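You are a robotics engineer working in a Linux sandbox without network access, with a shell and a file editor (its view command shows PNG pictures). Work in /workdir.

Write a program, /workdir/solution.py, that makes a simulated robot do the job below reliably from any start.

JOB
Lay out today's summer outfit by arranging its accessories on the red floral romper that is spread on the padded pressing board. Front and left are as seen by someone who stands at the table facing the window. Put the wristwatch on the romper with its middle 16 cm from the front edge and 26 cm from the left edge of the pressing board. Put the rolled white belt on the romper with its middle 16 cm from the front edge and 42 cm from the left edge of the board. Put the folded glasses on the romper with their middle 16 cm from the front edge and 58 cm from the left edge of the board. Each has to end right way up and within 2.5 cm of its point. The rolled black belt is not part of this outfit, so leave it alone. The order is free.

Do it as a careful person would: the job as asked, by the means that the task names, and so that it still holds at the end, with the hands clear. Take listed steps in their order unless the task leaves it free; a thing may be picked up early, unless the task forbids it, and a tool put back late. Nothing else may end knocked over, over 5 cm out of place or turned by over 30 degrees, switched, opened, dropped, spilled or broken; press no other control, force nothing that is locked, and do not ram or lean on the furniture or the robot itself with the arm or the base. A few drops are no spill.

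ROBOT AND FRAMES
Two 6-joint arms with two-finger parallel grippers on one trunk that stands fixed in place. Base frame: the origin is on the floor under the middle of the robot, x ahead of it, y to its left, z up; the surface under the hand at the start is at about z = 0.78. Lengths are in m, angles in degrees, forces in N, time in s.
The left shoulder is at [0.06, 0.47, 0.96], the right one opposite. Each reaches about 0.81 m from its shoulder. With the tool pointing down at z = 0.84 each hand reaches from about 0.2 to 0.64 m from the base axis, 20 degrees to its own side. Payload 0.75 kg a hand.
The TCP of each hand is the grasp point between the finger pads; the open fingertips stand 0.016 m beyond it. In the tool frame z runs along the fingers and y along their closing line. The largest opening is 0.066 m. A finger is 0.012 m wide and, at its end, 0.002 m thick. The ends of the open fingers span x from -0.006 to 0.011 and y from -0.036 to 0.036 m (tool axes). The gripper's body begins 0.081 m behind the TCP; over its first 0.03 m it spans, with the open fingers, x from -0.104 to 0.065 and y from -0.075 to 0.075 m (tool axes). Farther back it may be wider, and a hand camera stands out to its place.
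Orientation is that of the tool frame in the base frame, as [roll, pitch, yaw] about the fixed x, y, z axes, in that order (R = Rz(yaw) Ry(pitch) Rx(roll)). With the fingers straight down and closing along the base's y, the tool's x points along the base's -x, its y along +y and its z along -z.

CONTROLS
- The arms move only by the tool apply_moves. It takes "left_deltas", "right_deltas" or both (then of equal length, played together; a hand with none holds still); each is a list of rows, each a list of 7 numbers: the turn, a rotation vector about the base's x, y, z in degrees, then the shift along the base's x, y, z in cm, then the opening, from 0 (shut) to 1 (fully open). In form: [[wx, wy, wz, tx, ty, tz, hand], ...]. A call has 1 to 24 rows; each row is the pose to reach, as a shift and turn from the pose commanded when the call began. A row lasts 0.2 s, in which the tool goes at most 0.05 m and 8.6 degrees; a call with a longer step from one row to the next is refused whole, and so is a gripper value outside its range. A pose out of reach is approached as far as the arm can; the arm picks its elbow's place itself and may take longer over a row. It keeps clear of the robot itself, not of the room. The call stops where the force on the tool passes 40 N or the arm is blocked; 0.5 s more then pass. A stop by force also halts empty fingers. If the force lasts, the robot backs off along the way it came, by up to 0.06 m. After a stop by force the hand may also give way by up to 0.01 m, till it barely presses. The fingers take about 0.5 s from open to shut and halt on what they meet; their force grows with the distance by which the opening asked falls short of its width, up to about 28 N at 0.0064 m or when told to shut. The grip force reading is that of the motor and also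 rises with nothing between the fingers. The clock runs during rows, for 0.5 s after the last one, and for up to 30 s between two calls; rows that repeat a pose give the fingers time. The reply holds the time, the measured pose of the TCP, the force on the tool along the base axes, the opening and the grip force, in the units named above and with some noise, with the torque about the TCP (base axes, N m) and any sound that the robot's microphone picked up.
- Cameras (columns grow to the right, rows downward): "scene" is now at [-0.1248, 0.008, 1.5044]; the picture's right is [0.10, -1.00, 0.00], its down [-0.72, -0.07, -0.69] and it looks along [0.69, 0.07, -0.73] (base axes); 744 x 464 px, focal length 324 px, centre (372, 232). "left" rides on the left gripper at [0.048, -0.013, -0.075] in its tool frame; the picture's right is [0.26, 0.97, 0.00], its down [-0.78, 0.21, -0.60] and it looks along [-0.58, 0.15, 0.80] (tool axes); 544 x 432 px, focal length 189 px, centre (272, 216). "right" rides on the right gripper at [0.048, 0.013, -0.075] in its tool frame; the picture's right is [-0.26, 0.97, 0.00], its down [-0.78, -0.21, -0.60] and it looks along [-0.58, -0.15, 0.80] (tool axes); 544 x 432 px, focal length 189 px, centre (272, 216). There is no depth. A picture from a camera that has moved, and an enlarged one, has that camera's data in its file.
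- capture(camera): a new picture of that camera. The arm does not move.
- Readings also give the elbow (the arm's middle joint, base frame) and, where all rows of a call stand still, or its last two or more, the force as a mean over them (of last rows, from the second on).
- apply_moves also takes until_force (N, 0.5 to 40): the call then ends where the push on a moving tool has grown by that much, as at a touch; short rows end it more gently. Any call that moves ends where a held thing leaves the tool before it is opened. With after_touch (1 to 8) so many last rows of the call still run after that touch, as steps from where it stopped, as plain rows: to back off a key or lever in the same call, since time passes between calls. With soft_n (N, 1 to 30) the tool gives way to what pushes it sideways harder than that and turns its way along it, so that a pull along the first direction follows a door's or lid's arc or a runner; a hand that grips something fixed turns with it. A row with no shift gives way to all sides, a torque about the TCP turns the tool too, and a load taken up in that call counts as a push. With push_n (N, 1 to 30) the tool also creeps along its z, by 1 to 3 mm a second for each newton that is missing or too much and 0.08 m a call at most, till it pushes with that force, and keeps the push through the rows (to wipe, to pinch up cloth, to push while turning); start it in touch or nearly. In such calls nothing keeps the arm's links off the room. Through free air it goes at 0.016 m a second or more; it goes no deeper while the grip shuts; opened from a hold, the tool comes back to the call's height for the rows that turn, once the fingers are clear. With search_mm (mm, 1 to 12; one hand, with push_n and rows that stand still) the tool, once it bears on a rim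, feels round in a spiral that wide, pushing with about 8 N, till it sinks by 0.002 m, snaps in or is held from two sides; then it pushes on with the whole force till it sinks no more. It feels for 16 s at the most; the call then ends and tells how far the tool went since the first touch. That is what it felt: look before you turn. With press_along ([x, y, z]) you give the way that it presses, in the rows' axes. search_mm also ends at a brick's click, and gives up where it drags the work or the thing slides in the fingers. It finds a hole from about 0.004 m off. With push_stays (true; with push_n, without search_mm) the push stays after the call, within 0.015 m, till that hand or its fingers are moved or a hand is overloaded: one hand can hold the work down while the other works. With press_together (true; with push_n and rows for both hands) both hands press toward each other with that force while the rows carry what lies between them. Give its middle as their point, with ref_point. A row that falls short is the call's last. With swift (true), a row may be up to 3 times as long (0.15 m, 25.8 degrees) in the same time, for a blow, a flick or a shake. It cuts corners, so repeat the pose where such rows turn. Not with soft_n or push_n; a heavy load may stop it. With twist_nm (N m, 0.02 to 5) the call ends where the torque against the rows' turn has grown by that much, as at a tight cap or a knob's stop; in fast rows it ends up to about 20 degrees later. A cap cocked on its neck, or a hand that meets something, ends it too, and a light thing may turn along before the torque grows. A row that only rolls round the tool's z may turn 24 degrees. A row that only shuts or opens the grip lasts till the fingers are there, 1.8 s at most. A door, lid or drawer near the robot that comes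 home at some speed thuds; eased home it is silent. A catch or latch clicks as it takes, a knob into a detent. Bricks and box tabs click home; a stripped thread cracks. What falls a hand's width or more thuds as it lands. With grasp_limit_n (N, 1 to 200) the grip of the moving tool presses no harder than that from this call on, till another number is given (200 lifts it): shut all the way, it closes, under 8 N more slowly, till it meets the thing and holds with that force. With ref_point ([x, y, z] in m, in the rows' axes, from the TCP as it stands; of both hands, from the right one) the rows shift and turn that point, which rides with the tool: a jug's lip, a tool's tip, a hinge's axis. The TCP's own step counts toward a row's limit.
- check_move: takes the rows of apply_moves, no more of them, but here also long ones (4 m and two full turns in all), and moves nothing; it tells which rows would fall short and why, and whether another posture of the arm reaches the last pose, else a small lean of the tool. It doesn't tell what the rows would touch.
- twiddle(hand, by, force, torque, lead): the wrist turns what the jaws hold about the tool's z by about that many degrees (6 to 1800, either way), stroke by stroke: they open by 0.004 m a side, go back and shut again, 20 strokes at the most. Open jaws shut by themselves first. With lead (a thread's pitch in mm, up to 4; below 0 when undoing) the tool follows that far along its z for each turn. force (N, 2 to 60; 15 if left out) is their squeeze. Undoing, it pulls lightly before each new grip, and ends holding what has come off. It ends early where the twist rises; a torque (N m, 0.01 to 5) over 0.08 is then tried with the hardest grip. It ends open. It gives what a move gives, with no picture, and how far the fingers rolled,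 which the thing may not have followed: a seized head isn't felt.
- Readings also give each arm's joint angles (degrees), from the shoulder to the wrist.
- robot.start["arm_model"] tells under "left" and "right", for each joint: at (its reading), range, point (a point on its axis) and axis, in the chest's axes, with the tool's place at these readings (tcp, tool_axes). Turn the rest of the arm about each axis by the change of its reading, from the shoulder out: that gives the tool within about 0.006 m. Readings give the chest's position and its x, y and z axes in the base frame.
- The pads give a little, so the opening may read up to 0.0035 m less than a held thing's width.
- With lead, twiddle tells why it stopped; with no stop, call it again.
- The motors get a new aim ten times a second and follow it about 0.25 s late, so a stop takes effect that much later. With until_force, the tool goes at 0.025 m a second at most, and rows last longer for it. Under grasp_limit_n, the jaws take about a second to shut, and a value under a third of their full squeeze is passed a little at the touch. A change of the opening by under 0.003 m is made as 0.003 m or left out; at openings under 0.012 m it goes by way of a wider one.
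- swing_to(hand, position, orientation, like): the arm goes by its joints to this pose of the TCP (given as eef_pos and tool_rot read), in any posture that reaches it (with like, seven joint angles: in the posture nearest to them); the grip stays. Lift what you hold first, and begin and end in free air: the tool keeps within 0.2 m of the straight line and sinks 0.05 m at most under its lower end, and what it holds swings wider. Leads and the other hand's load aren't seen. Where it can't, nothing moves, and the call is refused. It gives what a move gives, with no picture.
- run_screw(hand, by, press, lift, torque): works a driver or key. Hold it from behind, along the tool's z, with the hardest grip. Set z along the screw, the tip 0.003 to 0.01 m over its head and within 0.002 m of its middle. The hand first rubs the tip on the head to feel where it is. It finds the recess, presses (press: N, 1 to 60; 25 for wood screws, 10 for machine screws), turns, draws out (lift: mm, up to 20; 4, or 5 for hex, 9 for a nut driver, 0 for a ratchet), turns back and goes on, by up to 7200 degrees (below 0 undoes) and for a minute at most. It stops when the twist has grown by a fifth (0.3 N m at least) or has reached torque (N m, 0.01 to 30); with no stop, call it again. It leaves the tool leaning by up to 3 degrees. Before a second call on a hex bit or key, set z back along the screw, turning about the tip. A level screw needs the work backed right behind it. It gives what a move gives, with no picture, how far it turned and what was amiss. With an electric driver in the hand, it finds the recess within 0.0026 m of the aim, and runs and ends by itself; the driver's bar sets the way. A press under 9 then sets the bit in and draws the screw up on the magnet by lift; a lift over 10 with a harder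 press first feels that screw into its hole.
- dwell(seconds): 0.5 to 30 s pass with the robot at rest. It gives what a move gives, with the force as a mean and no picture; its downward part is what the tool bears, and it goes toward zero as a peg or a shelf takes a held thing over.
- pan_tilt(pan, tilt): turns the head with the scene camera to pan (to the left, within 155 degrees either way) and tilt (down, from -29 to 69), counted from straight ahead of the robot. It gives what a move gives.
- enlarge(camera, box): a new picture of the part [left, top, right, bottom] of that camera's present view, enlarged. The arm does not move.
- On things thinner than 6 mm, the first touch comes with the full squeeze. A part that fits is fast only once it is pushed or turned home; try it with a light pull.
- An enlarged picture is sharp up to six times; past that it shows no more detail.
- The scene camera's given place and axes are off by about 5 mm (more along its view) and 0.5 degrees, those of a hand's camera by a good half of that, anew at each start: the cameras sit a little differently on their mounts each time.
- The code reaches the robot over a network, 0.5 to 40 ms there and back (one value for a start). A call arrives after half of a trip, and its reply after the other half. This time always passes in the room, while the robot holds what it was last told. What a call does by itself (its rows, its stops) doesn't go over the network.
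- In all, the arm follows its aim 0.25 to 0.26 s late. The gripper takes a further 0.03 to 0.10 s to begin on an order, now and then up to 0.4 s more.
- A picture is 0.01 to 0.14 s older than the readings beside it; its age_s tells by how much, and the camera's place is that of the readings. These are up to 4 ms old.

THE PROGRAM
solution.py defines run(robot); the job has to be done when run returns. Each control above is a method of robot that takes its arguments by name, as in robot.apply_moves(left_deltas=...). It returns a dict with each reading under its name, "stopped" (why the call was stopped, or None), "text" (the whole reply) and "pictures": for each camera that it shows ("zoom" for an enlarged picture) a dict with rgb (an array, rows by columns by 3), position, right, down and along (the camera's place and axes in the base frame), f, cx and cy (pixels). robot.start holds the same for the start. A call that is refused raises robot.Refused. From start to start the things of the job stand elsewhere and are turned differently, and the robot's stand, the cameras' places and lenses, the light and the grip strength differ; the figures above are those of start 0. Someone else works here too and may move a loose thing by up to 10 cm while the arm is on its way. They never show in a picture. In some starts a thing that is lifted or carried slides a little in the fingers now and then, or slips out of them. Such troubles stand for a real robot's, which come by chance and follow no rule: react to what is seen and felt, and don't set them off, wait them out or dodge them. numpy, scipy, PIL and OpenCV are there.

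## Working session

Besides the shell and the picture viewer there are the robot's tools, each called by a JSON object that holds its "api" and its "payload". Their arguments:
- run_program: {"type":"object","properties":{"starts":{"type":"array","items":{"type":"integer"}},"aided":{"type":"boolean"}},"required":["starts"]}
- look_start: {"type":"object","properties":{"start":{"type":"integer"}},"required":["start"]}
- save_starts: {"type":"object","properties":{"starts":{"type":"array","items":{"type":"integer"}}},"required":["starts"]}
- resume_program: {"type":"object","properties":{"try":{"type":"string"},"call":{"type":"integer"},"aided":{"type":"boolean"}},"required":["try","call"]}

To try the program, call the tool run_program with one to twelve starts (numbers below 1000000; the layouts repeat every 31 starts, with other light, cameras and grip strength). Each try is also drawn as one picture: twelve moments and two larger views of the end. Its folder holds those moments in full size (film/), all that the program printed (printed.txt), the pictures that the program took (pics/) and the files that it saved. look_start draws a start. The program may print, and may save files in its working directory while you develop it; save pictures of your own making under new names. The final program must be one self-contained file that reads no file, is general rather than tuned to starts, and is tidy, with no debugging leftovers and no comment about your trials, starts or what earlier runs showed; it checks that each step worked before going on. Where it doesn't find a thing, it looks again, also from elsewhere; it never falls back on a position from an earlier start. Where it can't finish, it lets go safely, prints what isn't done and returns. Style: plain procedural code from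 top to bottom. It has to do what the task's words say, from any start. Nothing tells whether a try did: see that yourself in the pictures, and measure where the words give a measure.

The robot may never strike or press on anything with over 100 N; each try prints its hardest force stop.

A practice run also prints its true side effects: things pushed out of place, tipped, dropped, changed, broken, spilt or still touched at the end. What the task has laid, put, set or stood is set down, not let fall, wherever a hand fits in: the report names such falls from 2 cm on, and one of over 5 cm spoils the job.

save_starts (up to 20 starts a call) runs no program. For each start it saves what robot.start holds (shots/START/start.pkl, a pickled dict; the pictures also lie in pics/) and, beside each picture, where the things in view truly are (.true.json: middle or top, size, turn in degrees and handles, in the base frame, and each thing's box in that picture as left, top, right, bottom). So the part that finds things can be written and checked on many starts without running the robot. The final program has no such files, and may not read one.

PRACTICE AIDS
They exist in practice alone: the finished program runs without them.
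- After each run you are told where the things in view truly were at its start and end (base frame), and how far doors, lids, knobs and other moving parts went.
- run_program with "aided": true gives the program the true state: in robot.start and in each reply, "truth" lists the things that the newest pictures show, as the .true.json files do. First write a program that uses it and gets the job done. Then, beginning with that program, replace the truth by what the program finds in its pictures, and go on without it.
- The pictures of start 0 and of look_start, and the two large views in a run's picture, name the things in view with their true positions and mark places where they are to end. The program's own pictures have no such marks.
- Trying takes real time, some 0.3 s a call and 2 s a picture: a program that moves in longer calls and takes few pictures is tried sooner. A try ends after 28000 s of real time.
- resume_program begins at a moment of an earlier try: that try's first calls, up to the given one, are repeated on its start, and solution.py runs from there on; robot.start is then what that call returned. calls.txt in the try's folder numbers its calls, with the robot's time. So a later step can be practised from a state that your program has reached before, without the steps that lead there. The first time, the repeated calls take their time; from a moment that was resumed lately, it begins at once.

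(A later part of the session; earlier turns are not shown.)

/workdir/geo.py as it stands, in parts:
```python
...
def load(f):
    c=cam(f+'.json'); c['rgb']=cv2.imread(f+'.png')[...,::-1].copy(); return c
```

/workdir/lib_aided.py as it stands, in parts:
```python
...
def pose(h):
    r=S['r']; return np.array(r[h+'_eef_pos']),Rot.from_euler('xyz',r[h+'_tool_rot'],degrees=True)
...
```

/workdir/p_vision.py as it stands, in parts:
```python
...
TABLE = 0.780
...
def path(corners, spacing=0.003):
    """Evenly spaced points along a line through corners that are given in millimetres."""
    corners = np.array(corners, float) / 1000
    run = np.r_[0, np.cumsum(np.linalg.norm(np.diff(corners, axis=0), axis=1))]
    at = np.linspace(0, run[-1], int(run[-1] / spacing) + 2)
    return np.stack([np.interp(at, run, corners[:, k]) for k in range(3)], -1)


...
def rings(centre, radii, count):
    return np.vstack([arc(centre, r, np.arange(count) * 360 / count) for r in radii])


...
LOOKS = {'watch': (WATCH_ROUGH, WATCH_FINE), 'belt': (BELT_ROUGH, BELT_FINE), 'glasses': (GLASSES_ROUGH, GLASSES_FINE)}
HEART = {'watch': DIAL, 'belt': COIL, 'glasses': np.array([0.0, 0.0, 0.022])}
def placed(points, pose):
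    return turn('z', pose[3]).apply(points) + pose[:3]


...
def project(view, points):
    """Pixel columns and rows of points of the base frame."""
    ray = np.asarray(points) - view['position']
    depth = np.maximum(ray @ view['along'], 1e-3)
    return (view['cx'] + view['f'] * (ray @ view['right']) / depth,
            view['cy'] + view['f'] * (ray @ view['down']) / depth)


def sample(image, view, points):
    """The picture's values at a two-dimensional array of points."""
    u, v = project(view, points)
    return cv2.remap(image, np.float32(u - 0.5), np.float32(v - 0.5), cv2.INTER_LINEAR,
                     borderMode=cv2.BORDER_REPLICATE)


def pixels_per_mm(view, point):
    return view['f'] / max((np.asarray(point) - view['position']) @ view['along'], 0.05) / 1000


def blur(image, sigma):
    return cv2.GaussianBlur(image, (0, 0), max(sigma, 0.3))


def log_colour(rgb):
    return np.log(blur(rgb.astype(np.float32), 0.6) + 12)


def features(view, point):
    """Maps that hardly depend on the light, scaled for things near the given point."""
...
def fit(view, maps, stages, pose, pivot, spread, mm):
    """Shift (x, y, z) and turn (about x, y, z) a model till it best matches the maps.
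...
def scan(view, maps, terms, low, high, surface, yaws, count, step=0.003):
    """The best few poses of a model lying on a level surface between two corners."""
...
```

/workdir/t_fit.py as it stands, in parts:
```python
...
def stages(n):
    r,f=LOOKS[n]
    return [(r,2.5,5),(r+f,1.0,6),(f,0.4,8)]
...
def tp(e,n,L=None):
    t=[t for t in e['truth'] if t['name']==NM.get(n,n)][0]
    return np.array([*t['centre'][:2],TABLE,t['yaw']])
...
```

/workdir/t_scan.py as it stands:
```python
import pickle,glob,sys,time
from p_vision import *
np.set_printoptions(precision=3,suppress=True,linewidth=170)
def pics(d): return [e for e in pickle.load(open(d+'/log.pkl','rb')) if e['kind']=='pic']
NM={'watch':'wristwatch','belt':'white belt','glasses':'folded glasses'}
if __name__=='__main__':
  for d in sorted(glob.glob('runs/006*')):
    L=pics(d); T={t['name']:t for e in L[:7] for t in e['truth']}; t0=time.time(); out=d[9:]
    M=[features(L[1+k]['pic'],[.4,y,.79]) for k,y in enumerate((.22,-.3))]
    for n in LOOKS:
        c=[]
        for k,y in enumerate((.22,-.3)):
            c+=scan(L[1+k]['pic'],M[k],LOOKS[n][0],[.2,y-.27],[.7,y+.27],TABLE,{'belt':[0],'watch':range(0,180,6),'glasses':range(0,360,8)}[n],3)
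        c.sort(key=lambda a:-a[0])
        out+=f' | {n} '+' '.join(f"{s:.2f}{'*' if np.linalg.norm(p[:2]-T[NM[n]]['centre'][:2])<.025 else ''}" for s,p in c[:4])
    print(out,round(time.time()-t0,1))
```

View /workdir/pics/a.png

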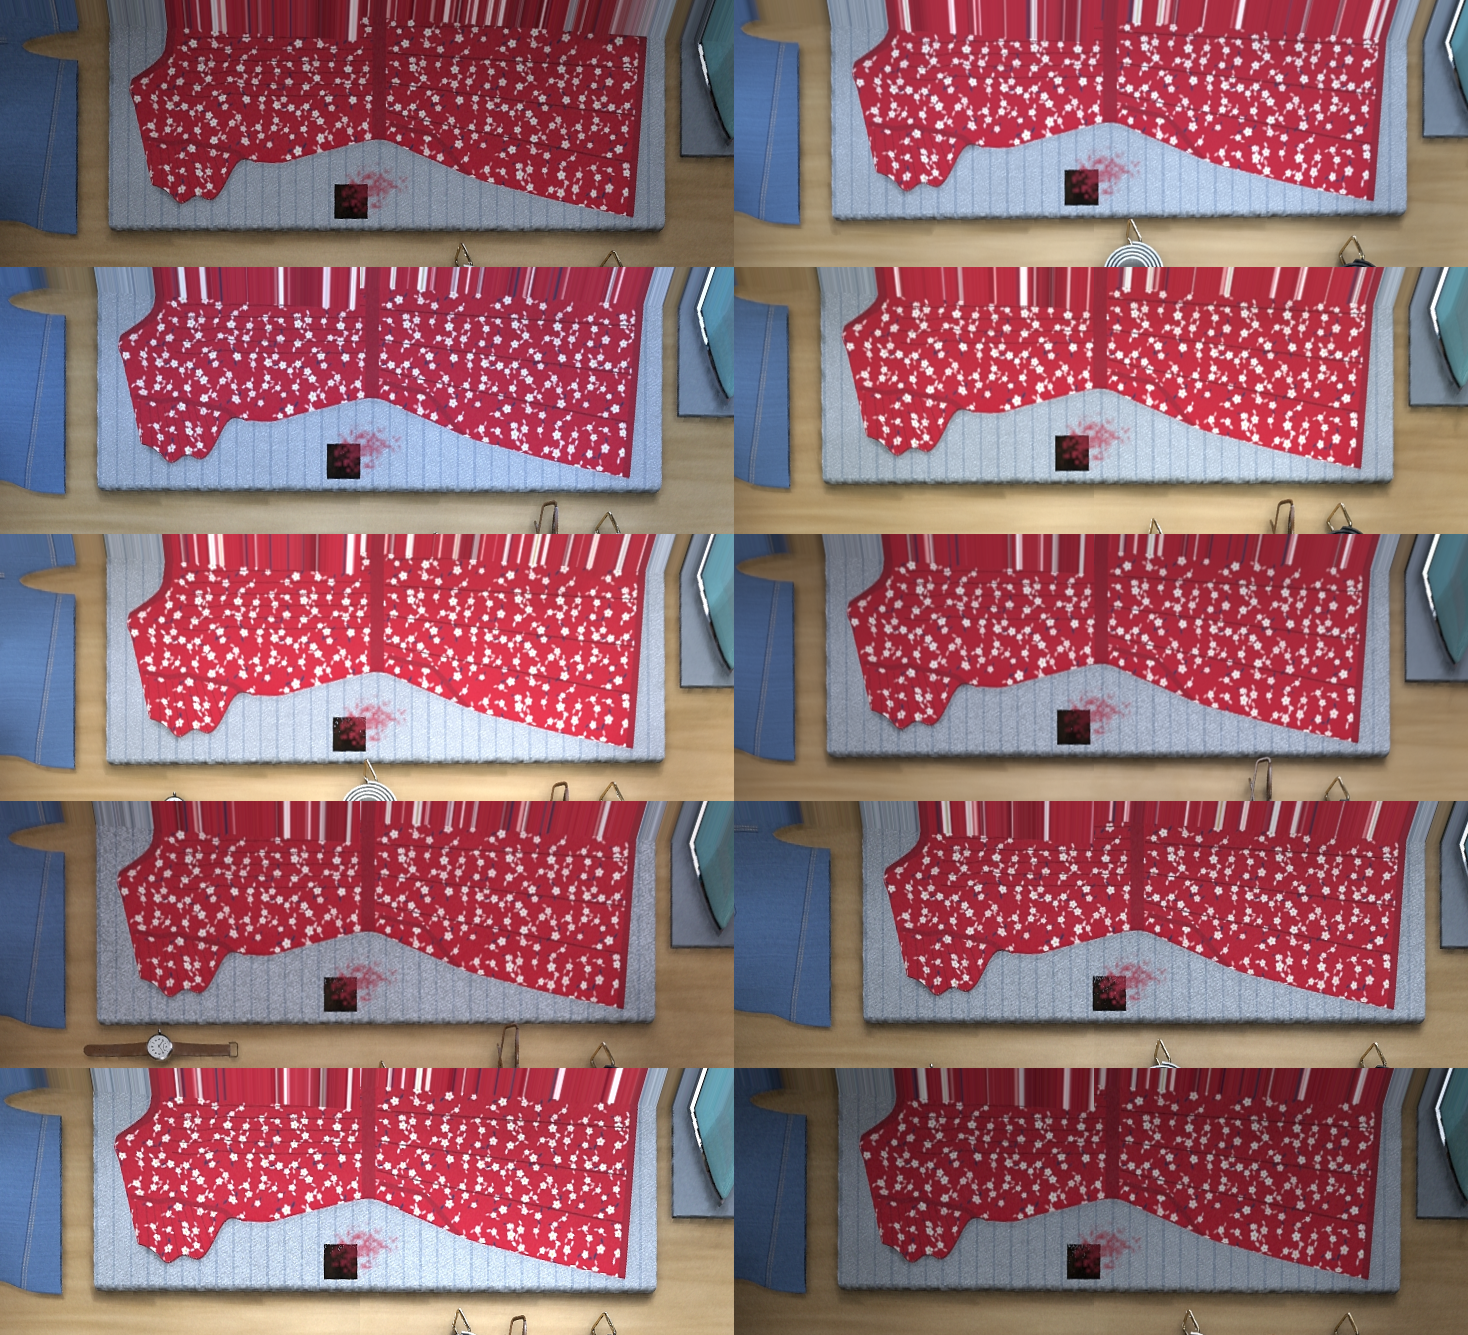

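```bash
cd /workdir && cat > t_fing3.py <<'E'
exec(open('t_fing.py').read().split('def terms')[0])
ims=[]
for s in(-1,1):
  row=[]
  for hh in('left','right'):
    acc=[]
    for v,h in D:
        if h!=hh: continue
        xs=np.arange(-.02,.03,.0002); zs=np.arange(.03,-.03,-.0002)
        X,Z=np.meshgrid(xs,zs); G=np.stack([X,X*0+.033*s,Z],-1)
        g=np.log(sample(v['rgb'],v,G).max(2)+12.); acc.append((g-g.min())/(np.percentile(g,90)-g.min()))
    im=np.clip(np.mean(acc,0)*230,0,255).astype(np.uint8); im=np.dstack([im]*3)
    for a in range(0,250,25): im[:,a]=(255,0,0) if a==100 else (0,120,0)
    for a in range(0,300,25): im[a]=(255,0,0) if a==150 else (0,120,0)
    one=np.dstack([np.clip(acc[2]*230,0,255).astype(np.uint8)]*3)
    row+= [im,one]
  ims.append(np.hstack(row))
Image.fromarray(np.vstack(ims)).save('pics/a.png')
E
python t_fing3.py
```

```text
(no output)
```

View /workdir/pics/a.png

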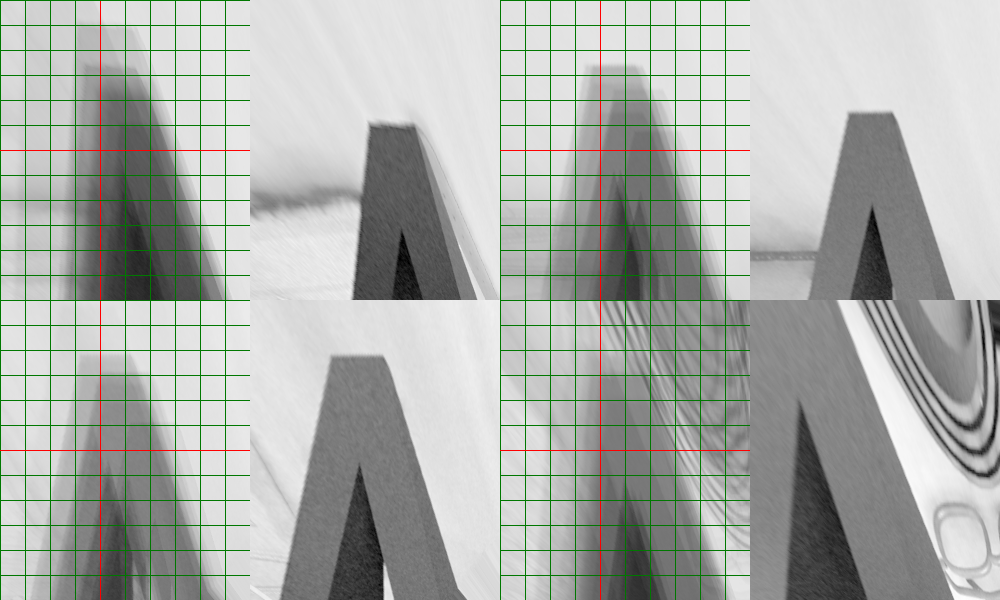

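```bash
cd /workdir && cat > t_fing4.py <<'E'
exec(open('t_fing.py').read().split('def terms')[0])
def outline(grow):
    return np.vstack([path([(-4-grow, y, -5), (-0.3-grow, y, 14.5+grow), (9+grow, y, 14.5+grow), (15+grow, y, -5)], 0.001) for y in (-33, 33)])
F=[('white',outline(2),1),('white',outline(-2),-1)]
F2=[('white',outline(1),1),('white',outline(-1),-1)]
C=[]
for v,h in D:
    M={'white':log_colour(v['rgb']).max(2)}
    C.append(fit(v,M,[(F,2.5,5),(F,1,5),(F2,.3,8)],np.zeros(4),np.zeros(3),[.003,.003,.003,.01,.01,.01],pixels_per_mm(v,[0,0,.01])))
A=np.array([np.r_[c[0][:3]*1000,c[1]] for c in C]); print(np.round(A[::2].T,1),np.round(A[1::2].T,1),A.mean(0),A.std(0),sep='\n')
ims=[]
for (v,h),c in list(zip(D,C))[:12]:
    im=v['rgb'].copy()
    for a,b in zip(*project(v,outline(0)+c[0][:3])): cv2.circle(im,(int(a),int(b)),1,(0,255,0),-1)
    ims.append(im[60:330,80:460])
Image.fromarray(np.vstack([np.hstack(ims[k:k+4]) for k in(0,4,8)])).save('pics/a.png')
E
python t_fing4.py
cat > t_board.py <<'E'
from t_scan import *
def outline(grow):
    g=grow
    return [path([(-g,-20,1),(-g,-820,1)],.01),path([(20,g,9),(260,g,9)],.006),path([(20,-840-g,9),(260,-840-g,9)],.006)]
def terms(g): return [('warm',p,s/3) for s in(1,-1) for p in outline(s*g)]
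for d in sorted(glob.glob('runs/006*')):
    L=pics(d); v=L[0]['pic']; t0=time.time()
    c=log_colour(v['rgb']); M={'warm':np.tanh(2*(c[...,1]-c[...,2]))}
    T={t['name']:t for e in L[:7] for t in e['truth']}; left=T['red floral romper']['centre'][1]+.424
    best=max((fit(v,M,[(terms(20),12,6),(terms(8),4,6),(terms(3),1,8)],np.array([x,y,TABLE,0]),np.array([0,-.42,0]),[.04,.04,.004,.01,.01,3],pixels_per_mm(v,[x,0,TABLE]))+(x,y) for x in(.45,) for y in(.35,)),key=lambda a:a[1])
    ch,s,x,y=best
    out=f'{d} {s:.2f} front {(x+ch[0]-.465)*1000:.1f} left {(y+ch[1]-left)*1000:.1f} z {ch[2]*1000:.1f} yaw {ch[5]:.2f} {time.time()-t0:.1f}'
    from t_fit import stages,tp
    for i,n,nn in((3,'belt','belt'),(6,'watch','watch')):
        v=L[i]['pic']; pose=tp(L[i],nn); c=placed(HEART[n],pose); MM=features(v,c)
        p0=scan(v,MM,LOOKS[n][0],pose[:2]-.03,pose[:2]+.03,TABLE,{'belt':[0],'watch':range(0,180,6)}[n],1)[0][1]
        c2,s=fit(v,MM,stages(n),p0,HEART[n],[.003,.003,.0001,.3,.3,4],pixels_per_mm(v,c))
        out+=f' | {n[0]} {np.round((placed(HEART[n],p0)+c2[:3]-c)*1000).astype(int)}'
    print(out)
E
python t_board.py
```

```text
[[-2.   1.3 -0.3 -0.3  0.3  4.1  0.3 -5.3 -2.6  0.5]
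 [-1.1 -0.3 -2.4  1.  -0.2  2.8  1.   2.4 -0.5 -0.8]
 [ 2.1  1.2  0.3  5.  -0.4 -3.3 -2.   6.6  4.7 -2.2]
 [ 0.9  1.   0.9  0.9  0.9  1.   1.   0.8  0.9  0.7]]
[[ 4.5  2.9 -2.3  2.1  0.5  2.6  2.3  0.9 -0.1  1.8]
 [-2.7 -0.5 -2.   4.1  1.5 -0.2 -1.   3.1  0.5  2.6]
 [-5.5 -0.7 -3.2 -5.8 -4.3 -4.3 -1.3 -4.2  2.6 -3.3]
 [ 1.1  1.   0.9  1.   0.8  0.9  0.9  0.8  1.   0.7]]
[ 0.565  0.362 -0.907  0.91 ]
[2.312 1.861 3.536 0.093]
runs/006_start0 0.36 front -1.1 left -10.1 z -5.7 yaw -0.09 0.1 | b [-7 -7  0] | w [ -8 -10   0]
runs/006_start1 0.37 front -1.8 left 2.2 z 5.1 yaw -0.25 0.1 | b [1 2 0] | w [0 4 0]
runs/006_start10 0.31 front -2.1 left -8.3 z -2.4 yaw 0.13 0.1 | b [-5 -7  0] | w [-8 -8  0]
runs/006_start11 0.33 front 8.0 left 6.1 z -2.2 yaw 0.13 0.1 | b [5 6 0] | w [1 5 0]
runs/006_start14 0.34 front 3.1 left 8.7 z 2.2 yaw -0.20 0.1 | b [2 6 0] | w [1 7 0]
runs/006_start18 0.34 front -2.7 left -5.9 z 18.4 yaw 0.37 0.1 | b [ 9 -6  0] | w [ 6 -1  0]
runs/006_start3 0.30 front 4.1 left 11.3 z 13.9 yaw 0.10 0.1 | b [10  7  0] | w [ 9 12  0]
runs/006_start4 0.35 front 2.7 left 9.9 z 3.5 yaw 0.04 0.1 | b [3 6 0] | w [1 8 0]
runs/006_start7 0.30 front 5.3 left 6.4 z 2.6 yaw -0.04 0.1 | b [5 4 0] | w [3 6 0]
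runs/006_start8 0.37 front 3.2 left -6.2 z 2.5 yaw -0.46 0.1 | b [ 2 -6  0] | w [ 0 -4  0]
```

View /workdir/pics/a.png

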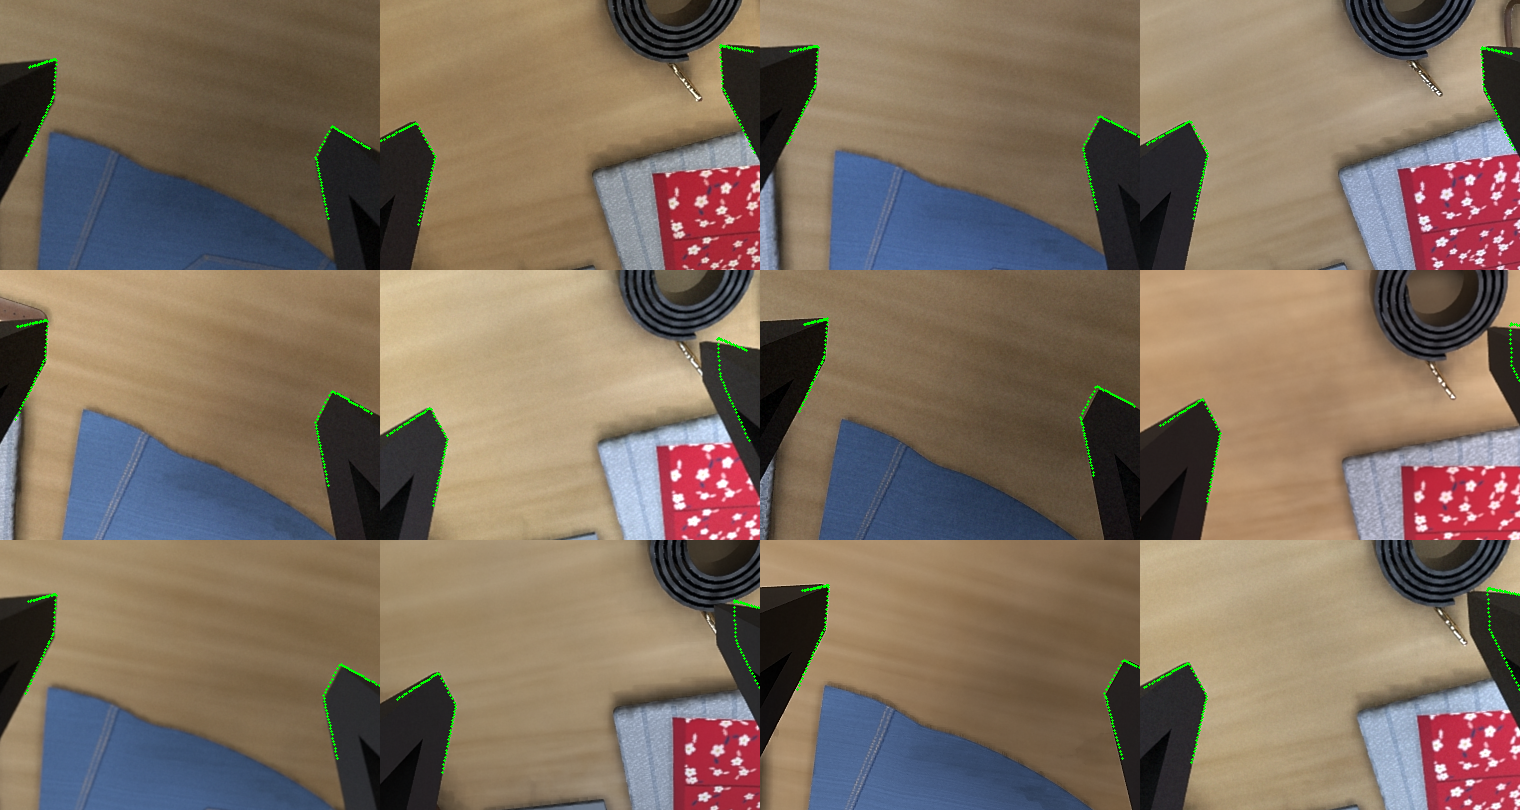

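```bash
cd /workdir && cat > t_fing4.py <<'E'
exec(open('t_fing.py').read().split('def terms')[0])
def outline(m,g):
    xb,xb2,zt,xa,xa2,t1,t2=m
    return np.vstack([path([(xb2-g, 33*s, -5), (xb-g, 33*s, zt+g), (xa+g, (33+t1)*s, zt+g), (xa2+g, (33+t2)*s, -5)], 0.001) for s in (-1, 1)])
def F(m,g): return [('white',outline(m,g),1),('white',outline(m,-g),-1)]
m=np.array([-.3,-4,14.5,9,15,1,6.])
MM=[{'white':log_colour(v['rgb']).max(2)} for v,h in D]
def allfit(m): return [fit(v,M,[(F(m,3),2.5,5),(F(m,2),1,5),(F(m,1),.3,8)],np.zeros(4),np.zeros(3),[.003,.003,.003,.01,.01,.01],pixels_per_mm(v,[0,0,.01])) for (v,h),M in zip(D,MM)]
for it in range(4):
    C=allfit(m); S=[blur(M['white'],1) for M in MM]
    def sc(m):
        f=F(m,1)
        return -sum(w*sample(s,v,(P+c[0][:3])[None]).mean() for (v,h),s,c in zip(D,S,C) for _,P,w in f)/20
    o=minimize(sc,m,method='Nelder-Mead',options=dict(maxfev=500,initial_simplex=m+np.vstack([np.zeros(7),np.eye(7)]))); m=o.x; print(m,o.fun)
C=allfit(m)
A=np.array([np.r_[c[0][:3]*1000,c[1]] for c in C]); print(np.round(A[::2].T,1),np.round(A[1::2].T,1),A.mean(0),A.std(0),sep='\n')
ims=[]
for (v,h),c in list(zip(D,C))[4:16]:
    im=v['rgb'].copy()
    for a,b in zip(*project(v,outline(m,0)+c[0][:3])): cv2.circle(im,(int(a),int(b)),1,(0,255,0),-1)
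    ims.append(im[60:330,50:500])
Image.fromarray(np.vstack([np.hstack(ims[k:k+4]) for k in(0,4,8)])).resize((1400,630)).save('pics/a.png')
E
python t_fing4.py; sed -i 's/(terms(3),1,8)\]/(terms(5),3,8)]/; s/\[.04,.04,.004,/[.04,.04,.00001,/' t_board.py; python t_board.py
```

```text
[-0.736 -3.522 13.668  9.846 14.5   -0.222  6.635] -0.9655734896659851
[-0.622 -3.439 13.885  9.641 14.32  -0.217  6.93 ] -0.9750624895095825
[-0.577 -3.37  14.02   9.525 14.048 -0.225  7.328] -0.9882418513298035
[-0.571 -3.364 14.12   9.448 13.878 -0.201  7.537] -0.9909013509750366
[[-2.5  0.8 -0.8 -0.8 -0.3  3.5 -0.2 -6.  -3.2  0.1]
 [-1.1 -0.3 -2.5  1.  -0.3  2.7  1.   2.4 -0.5 -1. ]
 [ 1.8  1.  -0.   4.  -0.9 -3.6 -2.5  5.7  4.3 -2.7]
 [ 0.9  1.   1.   0.9  0.9  1.   1.   0.9  0.9  0.6]]
[[ 4.1  2.4 -5.1 -1.1 -0.2 -0.2  1.7 -2.3 -0.7  1.2]
 [-2.7 -0.4 -4.6  1.4  1.5 -2.9 -1.   0.5  0.5  2.6]
 [-5.5 -1.   2.1  0.4 -4.7  1.3 -1.8  1.8  2.1 -3.8]
 [ 1.1  1.   1.   1.1  0.8  1.   1.   0.9  1.1  0.8]]
[-0.476 -0.185 -0.105  0.948]
[2.478 1.898 3.034 0.107]
runs/006_start0 0.37 front -6.2 left -9.9 z -0.0 yaw -0.07 0.1 | b [-7 -7  0] | w [ -8 -10   0]
runs/006_start1 0.39 front 2.1 left 2.3 z 0.0 yaw -0.22 0.1 | b [1 2 0] | w [0 4 0]
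runs/006_start10 0.36 front -4.8 left -8.1 z -0.0 yaw 0.16 0.1 | b [-5 -7  0] | w [-8 -8  0]
runs/006_start11 0.39 front 5.7 left 6.3 z -0.0 yaw 0.17 0.1 | b [5 6 0] | w [1 5 0]
runs/006_start14 0.38 front 3.6 left 8.9 z -0.0 yaw -0.21 0.1 | b [2 6 0] | w [1 7 0]
runs/006_start18 0.27 front 12.5 left 3.2 z 0.0 yaw 0.46 0.1 | b [ 9 -6  0] | w [ 6 -1  0]
runs/006_start3 0.25 front 15.2 left 18.7 z 0.0 yaw 0.14 0.1 | b [10  7  0] | w [ 9 12  0]
runs/006_start4 0.38 front 5.3 left 10.0 z 0.0 yaw 0.09 0.1 | b [3 6 0] | w [1 8 0]
runs/006_start7 0.36 front 6.9 left 6.4 z 0.0 yaw -0.04 0.1 | b [5 4 0] | w [3 6 0]
runs/006_start8 0.41 front 4.8 left -6.0 z 0.0 yaw -0.46 0.1 | b [ 2 -6  0] | w [ 0 -4  0]
```

View /workdir/pics/a.png

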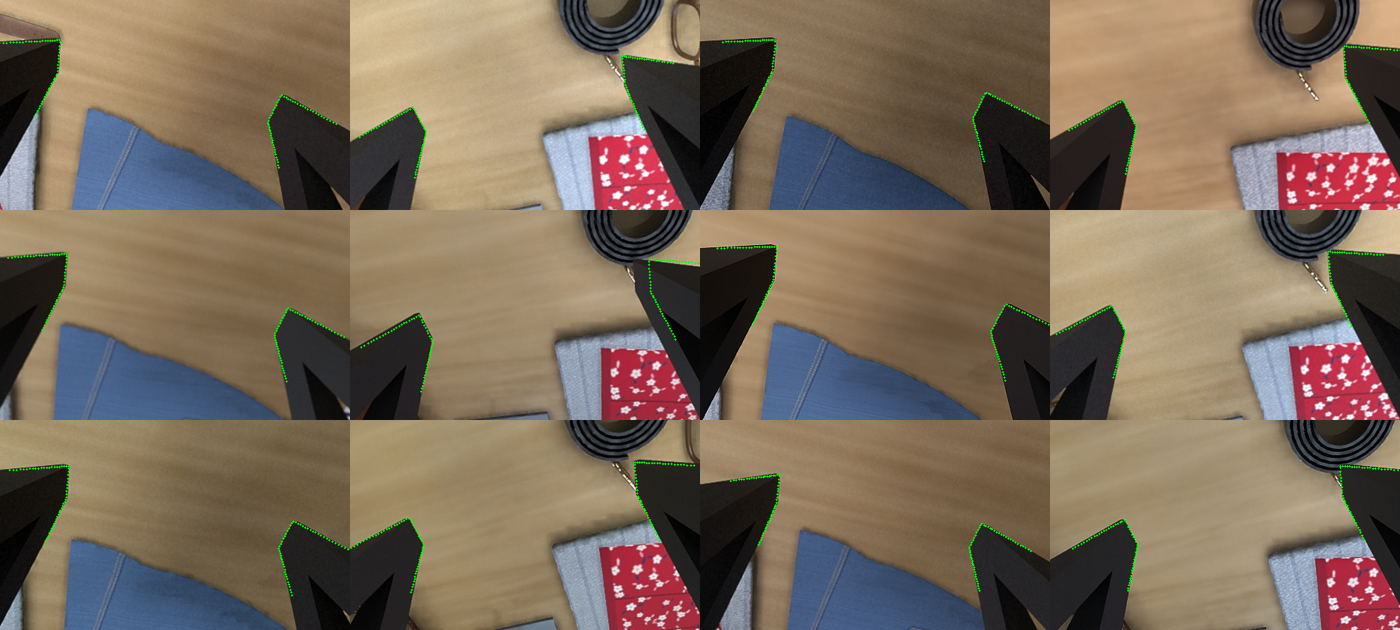

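```bash
cd /workdir && python - <<'E'
import pickle,numpy as np
np.set_printoptions(precision=3,suppress=True,linewidth=170)
s=pickle.load(open('shots/9/start.pkl','rb'))
print(s.keys())
for k,v in s['arm_model']['right'].items(): print(k,np.array(v).tolist())
for e in pickle.load(open('runs/004_start9/log.pkl','rb')):
    if e['kind']=='move':
        h=e['h']; r=e['r']; print(e['tag'],h[0],e['p'],np.round((np.array(r[h+'_eef_pos'])-e['p'])*1000,1),r[h+'_ft_force'],r[h+'_opening'],r[h+'_joint angles'])
print(r['text'])
E
cat > t_white.py <<'E'
from t_fit import *
for d in sorted(glob.glob('runs/006*')):
    L=pics(d); out=d[9:]
    for i,nn in((3,'belt'),(4,'rolled belt')):
        v=L[i]['pic']; pose=tp(L[i],nn); c=placed(COIL,pose); M=features(v,c)
        p0=scan(v,M,LOOKS['belt'][0],pose[:2]-.03,pose[:2]+.03,TABLE,[0],1)[0][1]; c=placed(COIL,p0)
        to=v['position']-c; a=np.degrees(np.arctan2(to[1],to[0]))+np.arange(-50,51,5)
        wall=np.vstack([arc(c-UP*h,.041,a) for h in(.012,.02,.028)]); top=rings(c,(.025,.028,.031,.034,.037),24); g=rings(c-UP*.038,(.08,.1),24)
        col=log_colour(v['rgb']); G=np.median(sample(col.max(2),v,g[None]))
        out+=f" | wall {np.median(sample(M['white'],v,wall[None]))-G:.2f} top {sample(M['white'],v,top[None]).mean()-G:.2f}"
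    print(out)
E
python t_white.py
```

```text
dict_keys(['stopped', 'text', 'time', 'left_eef_pos', 'left_tool_rot', 'left_ft_force', 'left_moment', 'left_opening', 'left_grasp_force', 'left_joint angles', 'left_elbow', 'right_eef_pos', 'right_tool_rot', 'right_ft_force', 'right_moment', 'right_opening', 'right_grasp_force', 'right_joint angles', 'right_elbow', 'chest position', 'chest axes', 'head pan, tilt', 'pictures', 'arm_model'])
at [50.69, 10.01, 0.0, 76.19, -0.08, 94.5, 50.58]
range [[-175.0, 175.0], [-104.0, 70.0], [0.0, 0.0], [2.0, 178.0], [-175.0, 175.0], [-105.0, 126.0], [-175.0, 175.0]]
point [[0.06, -0.47, -0.0481], [0.06, -0.47, 0.0], [0.06, -0.47, 0.0], [0.1302, -0.3843, 0.2851], [0.2566, -0.2299, 0.2984], [0.3198, -0.1527, 0.305], [0.3191, -0.1538, 0.2003]]
axis [[0.0, 0.0, 1.0], [-0.7738, 0.6335, 0.0], [0.0, 0.0, 0.0], [-0.7738, 0.6335, 0.0], [0.6321, 0.7721, 0.0664], [-0.7737, 0.6336, -0.0015], [-0.0066, -0.0104, -0.9999]]
slides [False, False, False, False, False, False, False]
tcp [0.3186, -0.1547, 0.1053]
tool_axes [[-1.0, -0.001, 0.0058], [-0.0011, 0.9999, -0.0103], [-0.0058, -0.0104, -0.9999]]
view r [ 0.261 -0.057  0.912] [-0.7 -1.3  6. ] [1.9, 2.9, 6.0] 0.066 [63.8, 22.9, 0.0, 85.6, 0.6, 71.0, 24.1]
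hover r [ 0.261 -0.057  0.872] [-0.3 -4.  -7.8] [5.7, 15.2, -4.4] 0.041 [71.1, 15.4, 0.0, 117.2, -44.1, 24.5, 68.5]
 fix r [ 0.262 -0.053  0.88 ] [ -0.2  -5.7 -10.1] [3.4, 9.0, -5.3] 0.041 [71.3, 14.8, 0.0, 117.4, -46.5, 24.1, 69.6]
 fix r [ 0.262 -0.052  0.882] [  0.2  -6.7 -11.6] [2.2, 4.3, -7.6] 0.041 [71.3, 14.7, 0.0, 117.4, -46.8, 24.1, 70.3]
near r [ 0.261 -0.057  0.842] [-0.4  0.3  8. ] [0.2, 3.7, 6.2] 0.041 [71.5, 17.5, 0.0, 118.7, -56.1, 21.0, 80.5]
 fix r [ 0.262 -0.058  0.834] [-1.7 -1.6  5.5] [-1.8, -2.1, 5.7] 0.041 [71.3, 18.8, 0.0, 118.7, -55.9, 20.7, 80.5]
 fix r [ 0.263 -0.056  0.837] [-1.6 -5.   1.4] [-3.2, -13.5, 3.5] 0.041 [71.3, 19.0, 0.0, 118.6, -56.2, 21.1, 81.2]
 fix r [ 0.263 -0.052  0.841] [-1.4 -4.4  0.2] [-2.8, -12.9, 1.6] 0.041 [71.5, 19.0, 0.0, 118.0, -55.4, 21.3, 80.1]
down r [ 0.261 -0.057  0.812] [ 2.6  7.3 25.2] [-3.5, -1.6, 20.8] 0.041 [71.4, 20.1, 0.0, 118.7, -67.9, 18.7, 92.2]
 fix r [ 0.259 -0.065  0.787] [ 5.5 15.  50.4] [-6.7, -8.7, 31.7] 0.041 [71.4, 20.2, 0.0, 118.8, -69.5, 18.6, 93.7]
 fix r [ 0.256 -0.072  0.762] [ 8.5 22.7 75.6] [-5.3, -8.9, 32.8] 0.041 [71.4, 20.2, 0.0, 118.8, -69.6, 18.6, 93.7]
 fix r [ 0.253 -0.08   0.736] [ 11.5  30.4 100.7] [-5.9, -10.2, 33.0] 0.041 [71.4, 20.2, 0.0, 118.8, -69.7, 18.6, 93.7]
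 fix r [ 0.25  -0.088  0.711] [ 14.4  38.2 125.8] [-5.9, -9.3, 32.8] 0.041 [71.4, 20.2, 0.0, 118.8, -69.7, 18.6, 93.7]
shut r [ 0.25  -0.088  0.711] [ 18.9  37.  124.4] [-0.8, -8.2, 28.7] 0.0 [70.8, 20.5, 0.0, 118.8, -70.5, 18.5, 95.2]
lift r [ 0.261 -0.057  0.852] [ 5.8 20.9 70.4] [1.1, 0.0, -6.8] 0.0 [71.3, 10.0, 0.0, 116.5, -53.7, 20.9, 73.5]
 fix r [ 0.256 -0.078  0.782] [ 7.1 25.7 93.7] [2.2, 2.5, 3.8] 0.0 [71.4, 14.4, 0.0, 118.0, -52.5, 22.0, 76.7]
carry r [ 0.582 -0.042  0.852] [ 4.7 24.  83.5] [-22.5, -17.3, -2.6] 0.0 [40.1, 46.1, 0.0, 53.1, 3.4, 36.2, 0.0]
 fix r [ 0.577 -0.066  0.769] [ 8.1 25.3 89.3] [-8.6, -6.7, 2.2] 0.0 [40.1, 51.7, 0.0, 53.7, -4.2, 38.9, 7.2]
 fix r [ 0.574 -0.067  0.763] [ 9.7 24.1 89.1] [0.1, -0.9, 3.4] 0.0 [40.1, 51.8, 0.0, 54.3, -4.8, 39.0, 8.1]
 fix r [ 0.572 -0.066  0.763] [ 9.7 23.8 87.5] [6.0, 4.2, 2.3] 0.0 [40.3, 51.8, 0.0, 54.5, -5.0, 39.0, 8.2]
lower r [ 0.572 -0.066  0.755] [ 7.8 23.3 87.4] [4.5, 3.1, 5.5] 0.0 [40.4, 52.2, 0.0, 55.3, -5.3, 38.1, 8.3]
lower r [ 0.572 -0.066  0.747] [ 7.4 23.4 88. ] [5.5, 4.1, 5.4] 0.0 [40.4, 52.7, 0.0, 55.9, -5.4, 37.0, 8.5]
lower r [ 0.572 -0.066  0.739] [ 6.9 23.5 85.5] [-1.1, -1.0, 5.8] 0.0 [40.4, 53.7, 0.0, 55.9, -5.4, 36.3, 8.5]
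lower r [ 0.572 -0.066  0.731] [ 7.7 23.4 87.8] [3.3, 2.3, 5.3] 0.0 [40.4, 54.3, 0.0, 56.0, -5.7, 35.4, 8.8]
lower r [ 0.572 -0.066  0.723] [ 6.9 23.8 86.3] [-2.3, -2.4, 4.9] 0.0 [40.5, 55.2, 0.0, 56.0, -5.8, 34.7, 9.0]
lower r [ 0.572 -0.066  0.715] [ 7.  24.7 91.3] [-13.5, -11.5, 8.5] 0.0 [40.5, 55.5, 0.0, 56.0, -5.5, 34.2, 8.9]
open r [ 0.572 -0.066  0.715] [-1.6 36.4 92.2] [-11.7, -2.3, 8.7] 0.0398 [41.6, 55.6, 0.0, 55.9, -5.0, 34.0, 8.8]
back r [ 0.549 -0.065  0.885] [ 7.4 27.6 59.9] [16.4, 15.4, -3.3] 0.0406 [40.5, 37.5, 0.0, 66.2, 3.6, 33.2, 0.0]
home r [ 0.35 -0.3   0.98] [10.9 28.1 85.9] [10.4, 7.7, 2.7] 0.066 [34.1, -6.9, 0.0, 97.5, -1.3, 78.6, 32.6]
view r [ 0.36  -0.222  0.914] [ 5.  21.1 86.6] [-10.5, -10.4, -3.3] 0.066 [42.8, 3.2, 0.0, 98.3, -3.0, 68.1, 42.4]
hover r [ 0.36  -0.222  0.874] [ 9.2 24.9 80.6] [11.9, 11.0, 0.9] 0.0559 [48.5, 2.1, 0.0, 111.8, -19.9, 48.4, 57.7]
 fix r [ 0.351 -0.247  0.793] [ 7.2 27.  93.6] [1.6, 2.4, 5.3] 0.0559 [45.5, 7.2, 0.0, 117.8, -16.0, 42.9, 55.7]
 fix r [ 0.353 -0.249  0.78 ] [ 3.6 23.3 89.4] [-10.6, -9.5, -0.5] 0.0559 [44.9, 9.8, 0.0, 117.6, -15.3, 43.4, 55.2]
 fix r [ 0.356 -0.245  0.785] [ 4.3 23.7 88.4] [-10.5, -9.9, 0.1] 0.0559 [44.8, 10.2, 0.0, 116.3, -14.8, 44.0, 54.5]
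near r [ 0.36  -0.222  0.844] [ 4.4 20.9 76.4] [1.5, 0.9, -5.5] 0.0559 [48.9, 4.2, 0.0, 116.3, -22.7, 42.8, 61.5]
 fix r [ 0.356 -0.243  0.768] [ 7.3 24.8 96. ] [1.1, 3.9, 6.6] 0.0559 [45.0, 10.6, 0.0, 118.6, -16.8, 38.4, 57.0]
 fix r [ 0.353 -0.247  0.748] [ 6.6 24.2 94.8] [1.0, 1.7, 5.6] 0.0559 [45.0, 13.5, 0.0, 118.7, -17.0, 38.3, 57.6]
down r [ 0.36  -0.222  0.814] [ 3.8 21.6 76.5] [3.0, 0.7, -8.4] 0.0559 [48.8, 7.3, 0.0, 118.9, -24.9, 37.3, 64.5]
 fix r [ 0.356 -0.244  0.737] [ 7.4 26.6 93.8] [2.0, 4.2, 5.6] 0.0559 [45.4, 15.2, 0.0, 119.7, -20.3, 33.6, 61.2]
 fix r [ 0.353 -0.249  0.72 ] [ 6.8 26.9 92.3] [-1.9, -0.3, 4.2] 0.0559 [45.0, 17.9, 0.0, 119.8, -19.2, 33.2, 60.3]
shut r [ 0.353 -0.249  0.72 ] [ 7.3 26.5 92.3] [-1.7, -0.5, 8.3] 0.0442 [44.8, 17.9, 0.0, 119.8, -18.9, 33.2, 59.5]
lift r [ 0.36  -0.222  0.854] [ 3.1 21.7 75. ] [0.8, -1.8, -10.3] 0.0408 [49.0, 3.2, 0.0, 115.8, -21.8, 43.9, 60.5]
 fix r [ 0.357 -0.244  0.779] [ 6.7 26.5 94.2] [1.3, 3.5, 5.3] 0.0408 [45.2, 9.8, 0.0, 117.4, -16.6, 40.9, 56.8]
carry r [ 0.62  -0.233  0.854] [ 4.  24.3 84.6] [-24.0, -11.5, -5.0] 0.0408 [26.8, 40.6, 0.0, 55.0, -6.9, 60.1, 27.2]
 fix r [ 0.616 -0.257  0.769] [ 3.5 27.3 85.5] [-22.0, -9.2, -2.2] 0.0408 [25.3, 49.5, 0.0, 52.4, -6.9, 64.3, 27.0]
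 fix r [ 0.616 -0.26   0.768] [ 3.8 26.2 84.8] [-24.9, -11.6, -1.3] 0.0408 [24.9, 49.7, 0.0, 52.3, -6.8, 64.6, 27.0]
lower r [ 0.616 -0.26   0.76 ] [ 5.8 25.1 88.9] [1.9, 1.5, 4.4] 0.0408 [24.7, 50.1, 0.0, 52.3, -6.8, 63.9, 27.0]
lower r [ 0.616 -0.26   0.752] [ 6.7 25.5 90.2] [6.5, 3.6, 4.9] 0.0408 [24.6, 50.7, 0.0, 52.5, -6.8, 63.0, 27.0]
lower r [ 0.616 -0.26   0.744] [ 6.  25.5 88.4] [6.5, 3.8, 5.6] 0.0408 [24.6, 51.3, 0.0, 53.4, -6.7, 61.7, 27.1]
lower r [ 0.616 -0.26   0.736] [ 8.1 26.4 94.9] [9.5, 3.7, 9.4] 0.0408 [24.6, 51.2, 0.0, 53.8, -6.8, 60.3, 27.2]
lower r [ 0.616 -0.26   0.728] [ 8.7 27.3 98.5] [-8.5, -2.5, 8.8] 0.0391 [24.8, 51.6, 0.0, 54.1, -7.2, 59.4, 27.4]
lower r [ 0.616 -0.26   0.72 ] [ 10.7  28.7 104.8] [5.3, 2.5, 14.0] 0.0389 [24.8, 51.8, 0.0, 54.1, -7.4, 58.6, 27.7]
open r [ 0.616 -0.26   0.72 ] [ 7.4 26.7 91.3] [8.8, 4.6, 7.7] 0.0557 [24.8, 52.9, 0.0, 54.5, -7.5, 58.4, 27.5]
back r [ 0.602 -0.233  0.898] [ 7.8 24.4 57.7] [-2.7, -2.2, -9.4] 0.0559 [27.5, 38.6, 0.0, 54.8, -7.0, 64.5, 27.3]
home r [ 0.35 -0.3   0.98] [11.3 27.6 81.7] [12.6, 7.4, 3.9] 0.066 [34.0, -7.0, 0.0, 98.4, -1.4, 77.6, 33.0]
view l [0.279 0.153 0.899] [ 1.   0.2 -4.6] [10.3, -13.5, -2.4] 0.066 [54.5, 13.8, 0.0, 104.7, 1.4, 63.7, -35.6]
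hover l [0.279 0.153 0.859] [-0.7 -0.9  5.5] [4.4, -4.7, 1.7] 0.0559 [42.1, 7.7, 0.0, 130.0, 58.4, 31.6, -96.7]
 fix l [0.28  0.154 0.853] [1.1 0.5 7.8] [4.7, -2.0, 4.5] 0.0559 [42.2, 7.8, 0.0, 130.9, 60.0, 29.6, -98.2]
 fix l [0.278 0.152 0.851] [ 1.6 -0.4  9.3] [1.0, 0.6, 5.5] 0.0559 [42.8, 7.8, 0.0, 130.9, 60.2, 28.9, -98.2]
near l [0.279 0.153 0.829] [ 1.  -0.8  9.9] [0.6, -1.7, 4.8] 0.0559 [42.1, 11.9, 0.0, 131.3, 67.8, 28.6, -107.7]
 fix l [0.278 0.154 0.819] [ 1.5 -0.5 10.1] [3.9, -0.6, 5.6] 0.0559 [42.4, 13.3, 0.0, 131.8, 70.7, 27.1, -110.0]
down l [0.279 0.153 0.799] [ 0.3  1.4 10.1] [-5.2, 2.1, 5.0] 0.0559 [41.9, 17.1, 0.0, 131.9, 77.1, 27.0, -118.2]
 fix l [0.279 0.152 0.789] [ 2.   0.4 11.9] [0.3, 1.2, 6.0] 0.0559 [42.5, 18.7, 0.0, 131.9, 81.9, 25.6, -122.7]
 fix l [0.277 0.153 0.787] [ 1.9 -0.7 11.7] [2.9, -0.5, 5.4] 0.0559 [42.7, 18.9, 0.0, 132.3, 83.6, 25.4, -124.5]
shut l [0.277 0.153 0.787] [ 0.8 -0.4 10.6] [1.4, -1.9, 3.0] 0.0 [42.9, 19.0, 0.0, 132.4, 83.6, 25.2, -124.4]
lift l [0.279 0.153 0.839] [-6.1  5.1 -5.9] [-2.4, 0.4, -10.4] 0.0 [42.1, 12.2, 0.0, 131.8, 65.2, 29.3, -104.6]
 fix l [0.285 0.148 0.845] [-6.4  4.9 -5.1] [0.5, 0.8, -7.5] 0.0 [42.7, 11.4, 0.0, 131.3, 65.5, 27.8, -104.4]
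carry l [0.617 0.09  0.839] [-4.   1.6 -1.7] [-23.2, 13.0, 1.6] 0.0 [30.8, 53.4, 0.0, 54.1, 18.5, 41.2, -30.4]
 fix l [0.621 0.089 0.841] [-1.1  2.3  0.2] [5.1, -2.7, 4.2] 0.0 [30.9, 54.2, 0.0, 51.9, 16.3, 41.3, -27.7]
 fix l [0.618 0.088 0.839] [-1.3  3.1 -2.9] [1.8, -1.3, 1.2] 0.0 [31.1, 54.2, 0.0, 52.7, 16.2, 41.1, -28.2]
 fix l [0.619 0.087 0.842] [-1.8  3.1 -4.6] [-20.0, 13.7, 0.5] 0.0 [31.1, 54.2, 0.0, 52.4, 16.3, 41.5, -28.2]
lower l [0.619 0.087 0.834] [-0.7  1.9  2.4] [-5.2, 4.2, 5.1] 0.0 [31.2, 54.4, 0.0, 52.3, 16.3, 40.9, -28.2]
lower l [0.619 0.087 0.826] [-1.   1.7  4.9] [4.8, -2.8, 5.6] 0.0 [31.2, 54.7, 0.0, 53.0, 16.8, 39.8, -28.9]
lower l [0.619 0.087 0.818] [-0.6  1.9  4.1] [0.1, 0.9, 4.9] 0.0 [31.2, 55.5, 0.0, 53.0, 17.0, 39.0, -29.1]
lower l [0.619 0.087 0.81 ] [-0.9  2.   3.2] [-2.8, 2.0, 5.4] 0.0 [31.2, 56.3, 0.0, 53.1, 17.3, 38.2, -29.6]
lower l [0.619 0.087 0.802] [ 0.6  1.  10.7] [-7.7, 4.0, 9.2] 0.0 [31.2, 56.5, 0.0, 53.2, 17.8, 37.4, -30.1]
lower l [0.619 0.087 0.794] [ 2.8 -0.7 18.5] [-3.3, 3.4, 11.6] 0.0 [31.2, 56.7, 0.0, 53.2, 18.2, 36.3, -30.3]
open l [0.619 0.087 0.794] [ 2.3 -3.6 20. ] [-3.5, 1.6, 0.3] 0.0554 [31.5, 56.7, 0.0, 53.0, 18.2, 36.2, -30.3]
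back l [0.591 0.121 0.872] [ -4.4  -0.8 -21.3] [17.2, -11.3, -4.1] 0.0557 [29.7, 44.5, 0.0, 67.9, 20.3, 38.3, -33.2]
home l [0.35 0.3  0.98] [ 1.  -0.8  0. ] [12.9, -7.8, 0.4] 0.0658 [30.2, -2.0, 0.0, 107.9, 0.3, 74.0, 29.9]
time: 116.9
left_eef_pos: [0.351, 0.2992, 0.98]
left_tool_rot: [-179.7, -0.1, 179.8]
left_ft_force: [12.9, -7.8, 0.4]
left_moment: [-0.28, -0.32, 0.05]
left_opening: 0.0658
left_grasp_force: 0.1
left_joint angles: [30.2, -2.0, 0.0, 107.9, 0.3, 74.0, 29.9]
left_elbow: [0.1017, 0.4449, 1.262]
right_eef_pos: [0.3573, -0.2743, 1.0622]
right_tool_rot: [175.1, 9.6, -179.1]
right_ft_force: [2.5, 2.5, -0.4]
right_moment: [-0.01, -0.05, -0.05]
right_opening: 0.066
right_grasp_force: 0.0
right_joint angles: [34.0, -7.7, 0.0, 99.0, -1.2, 78.0, 32.8]
right_elbow: [0.076, -0.4591, 1.265]
left joints allow a turn about the tool's z of: [200.0, -140.0]
chest position: [0.0, 0.0001, 0.96]
chest axes: [[1.0, 0.0, 0.0], [0.0, 1.0, 0.0], [0.0, 0.0, 1.0]]
head pan, tilt: [-5.4, 59.0]
start0 | wall -0.46 top -0.32 | wall -1.65 top -1.42
start1 | wall -0.28 top -0.33 | wall -1.45 top -1.53
start10 | wall -0.45 top -0.35 | wall -1.67 top -1.51
start11 | wall -0.42 top -0.26 | wall -1.69 top -1.58
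start14 | wall -0.50 top -0.36 | wall -1.75 top -1.58
start18 | wall -0.28 top -0.27 | wall -1.58 top -1.62
start3 | wall -0.52 top -0.27 | wall -1.67 top -1.51
start4 | wall -0.69 top -0.32 | wall -1.86 top -1.52
start7 | wall -0.72 top -0.37 | wall -1.90 top -1.51
start8 | wall -0.52 top -0.07 | wall -1.76 top -1.09
```

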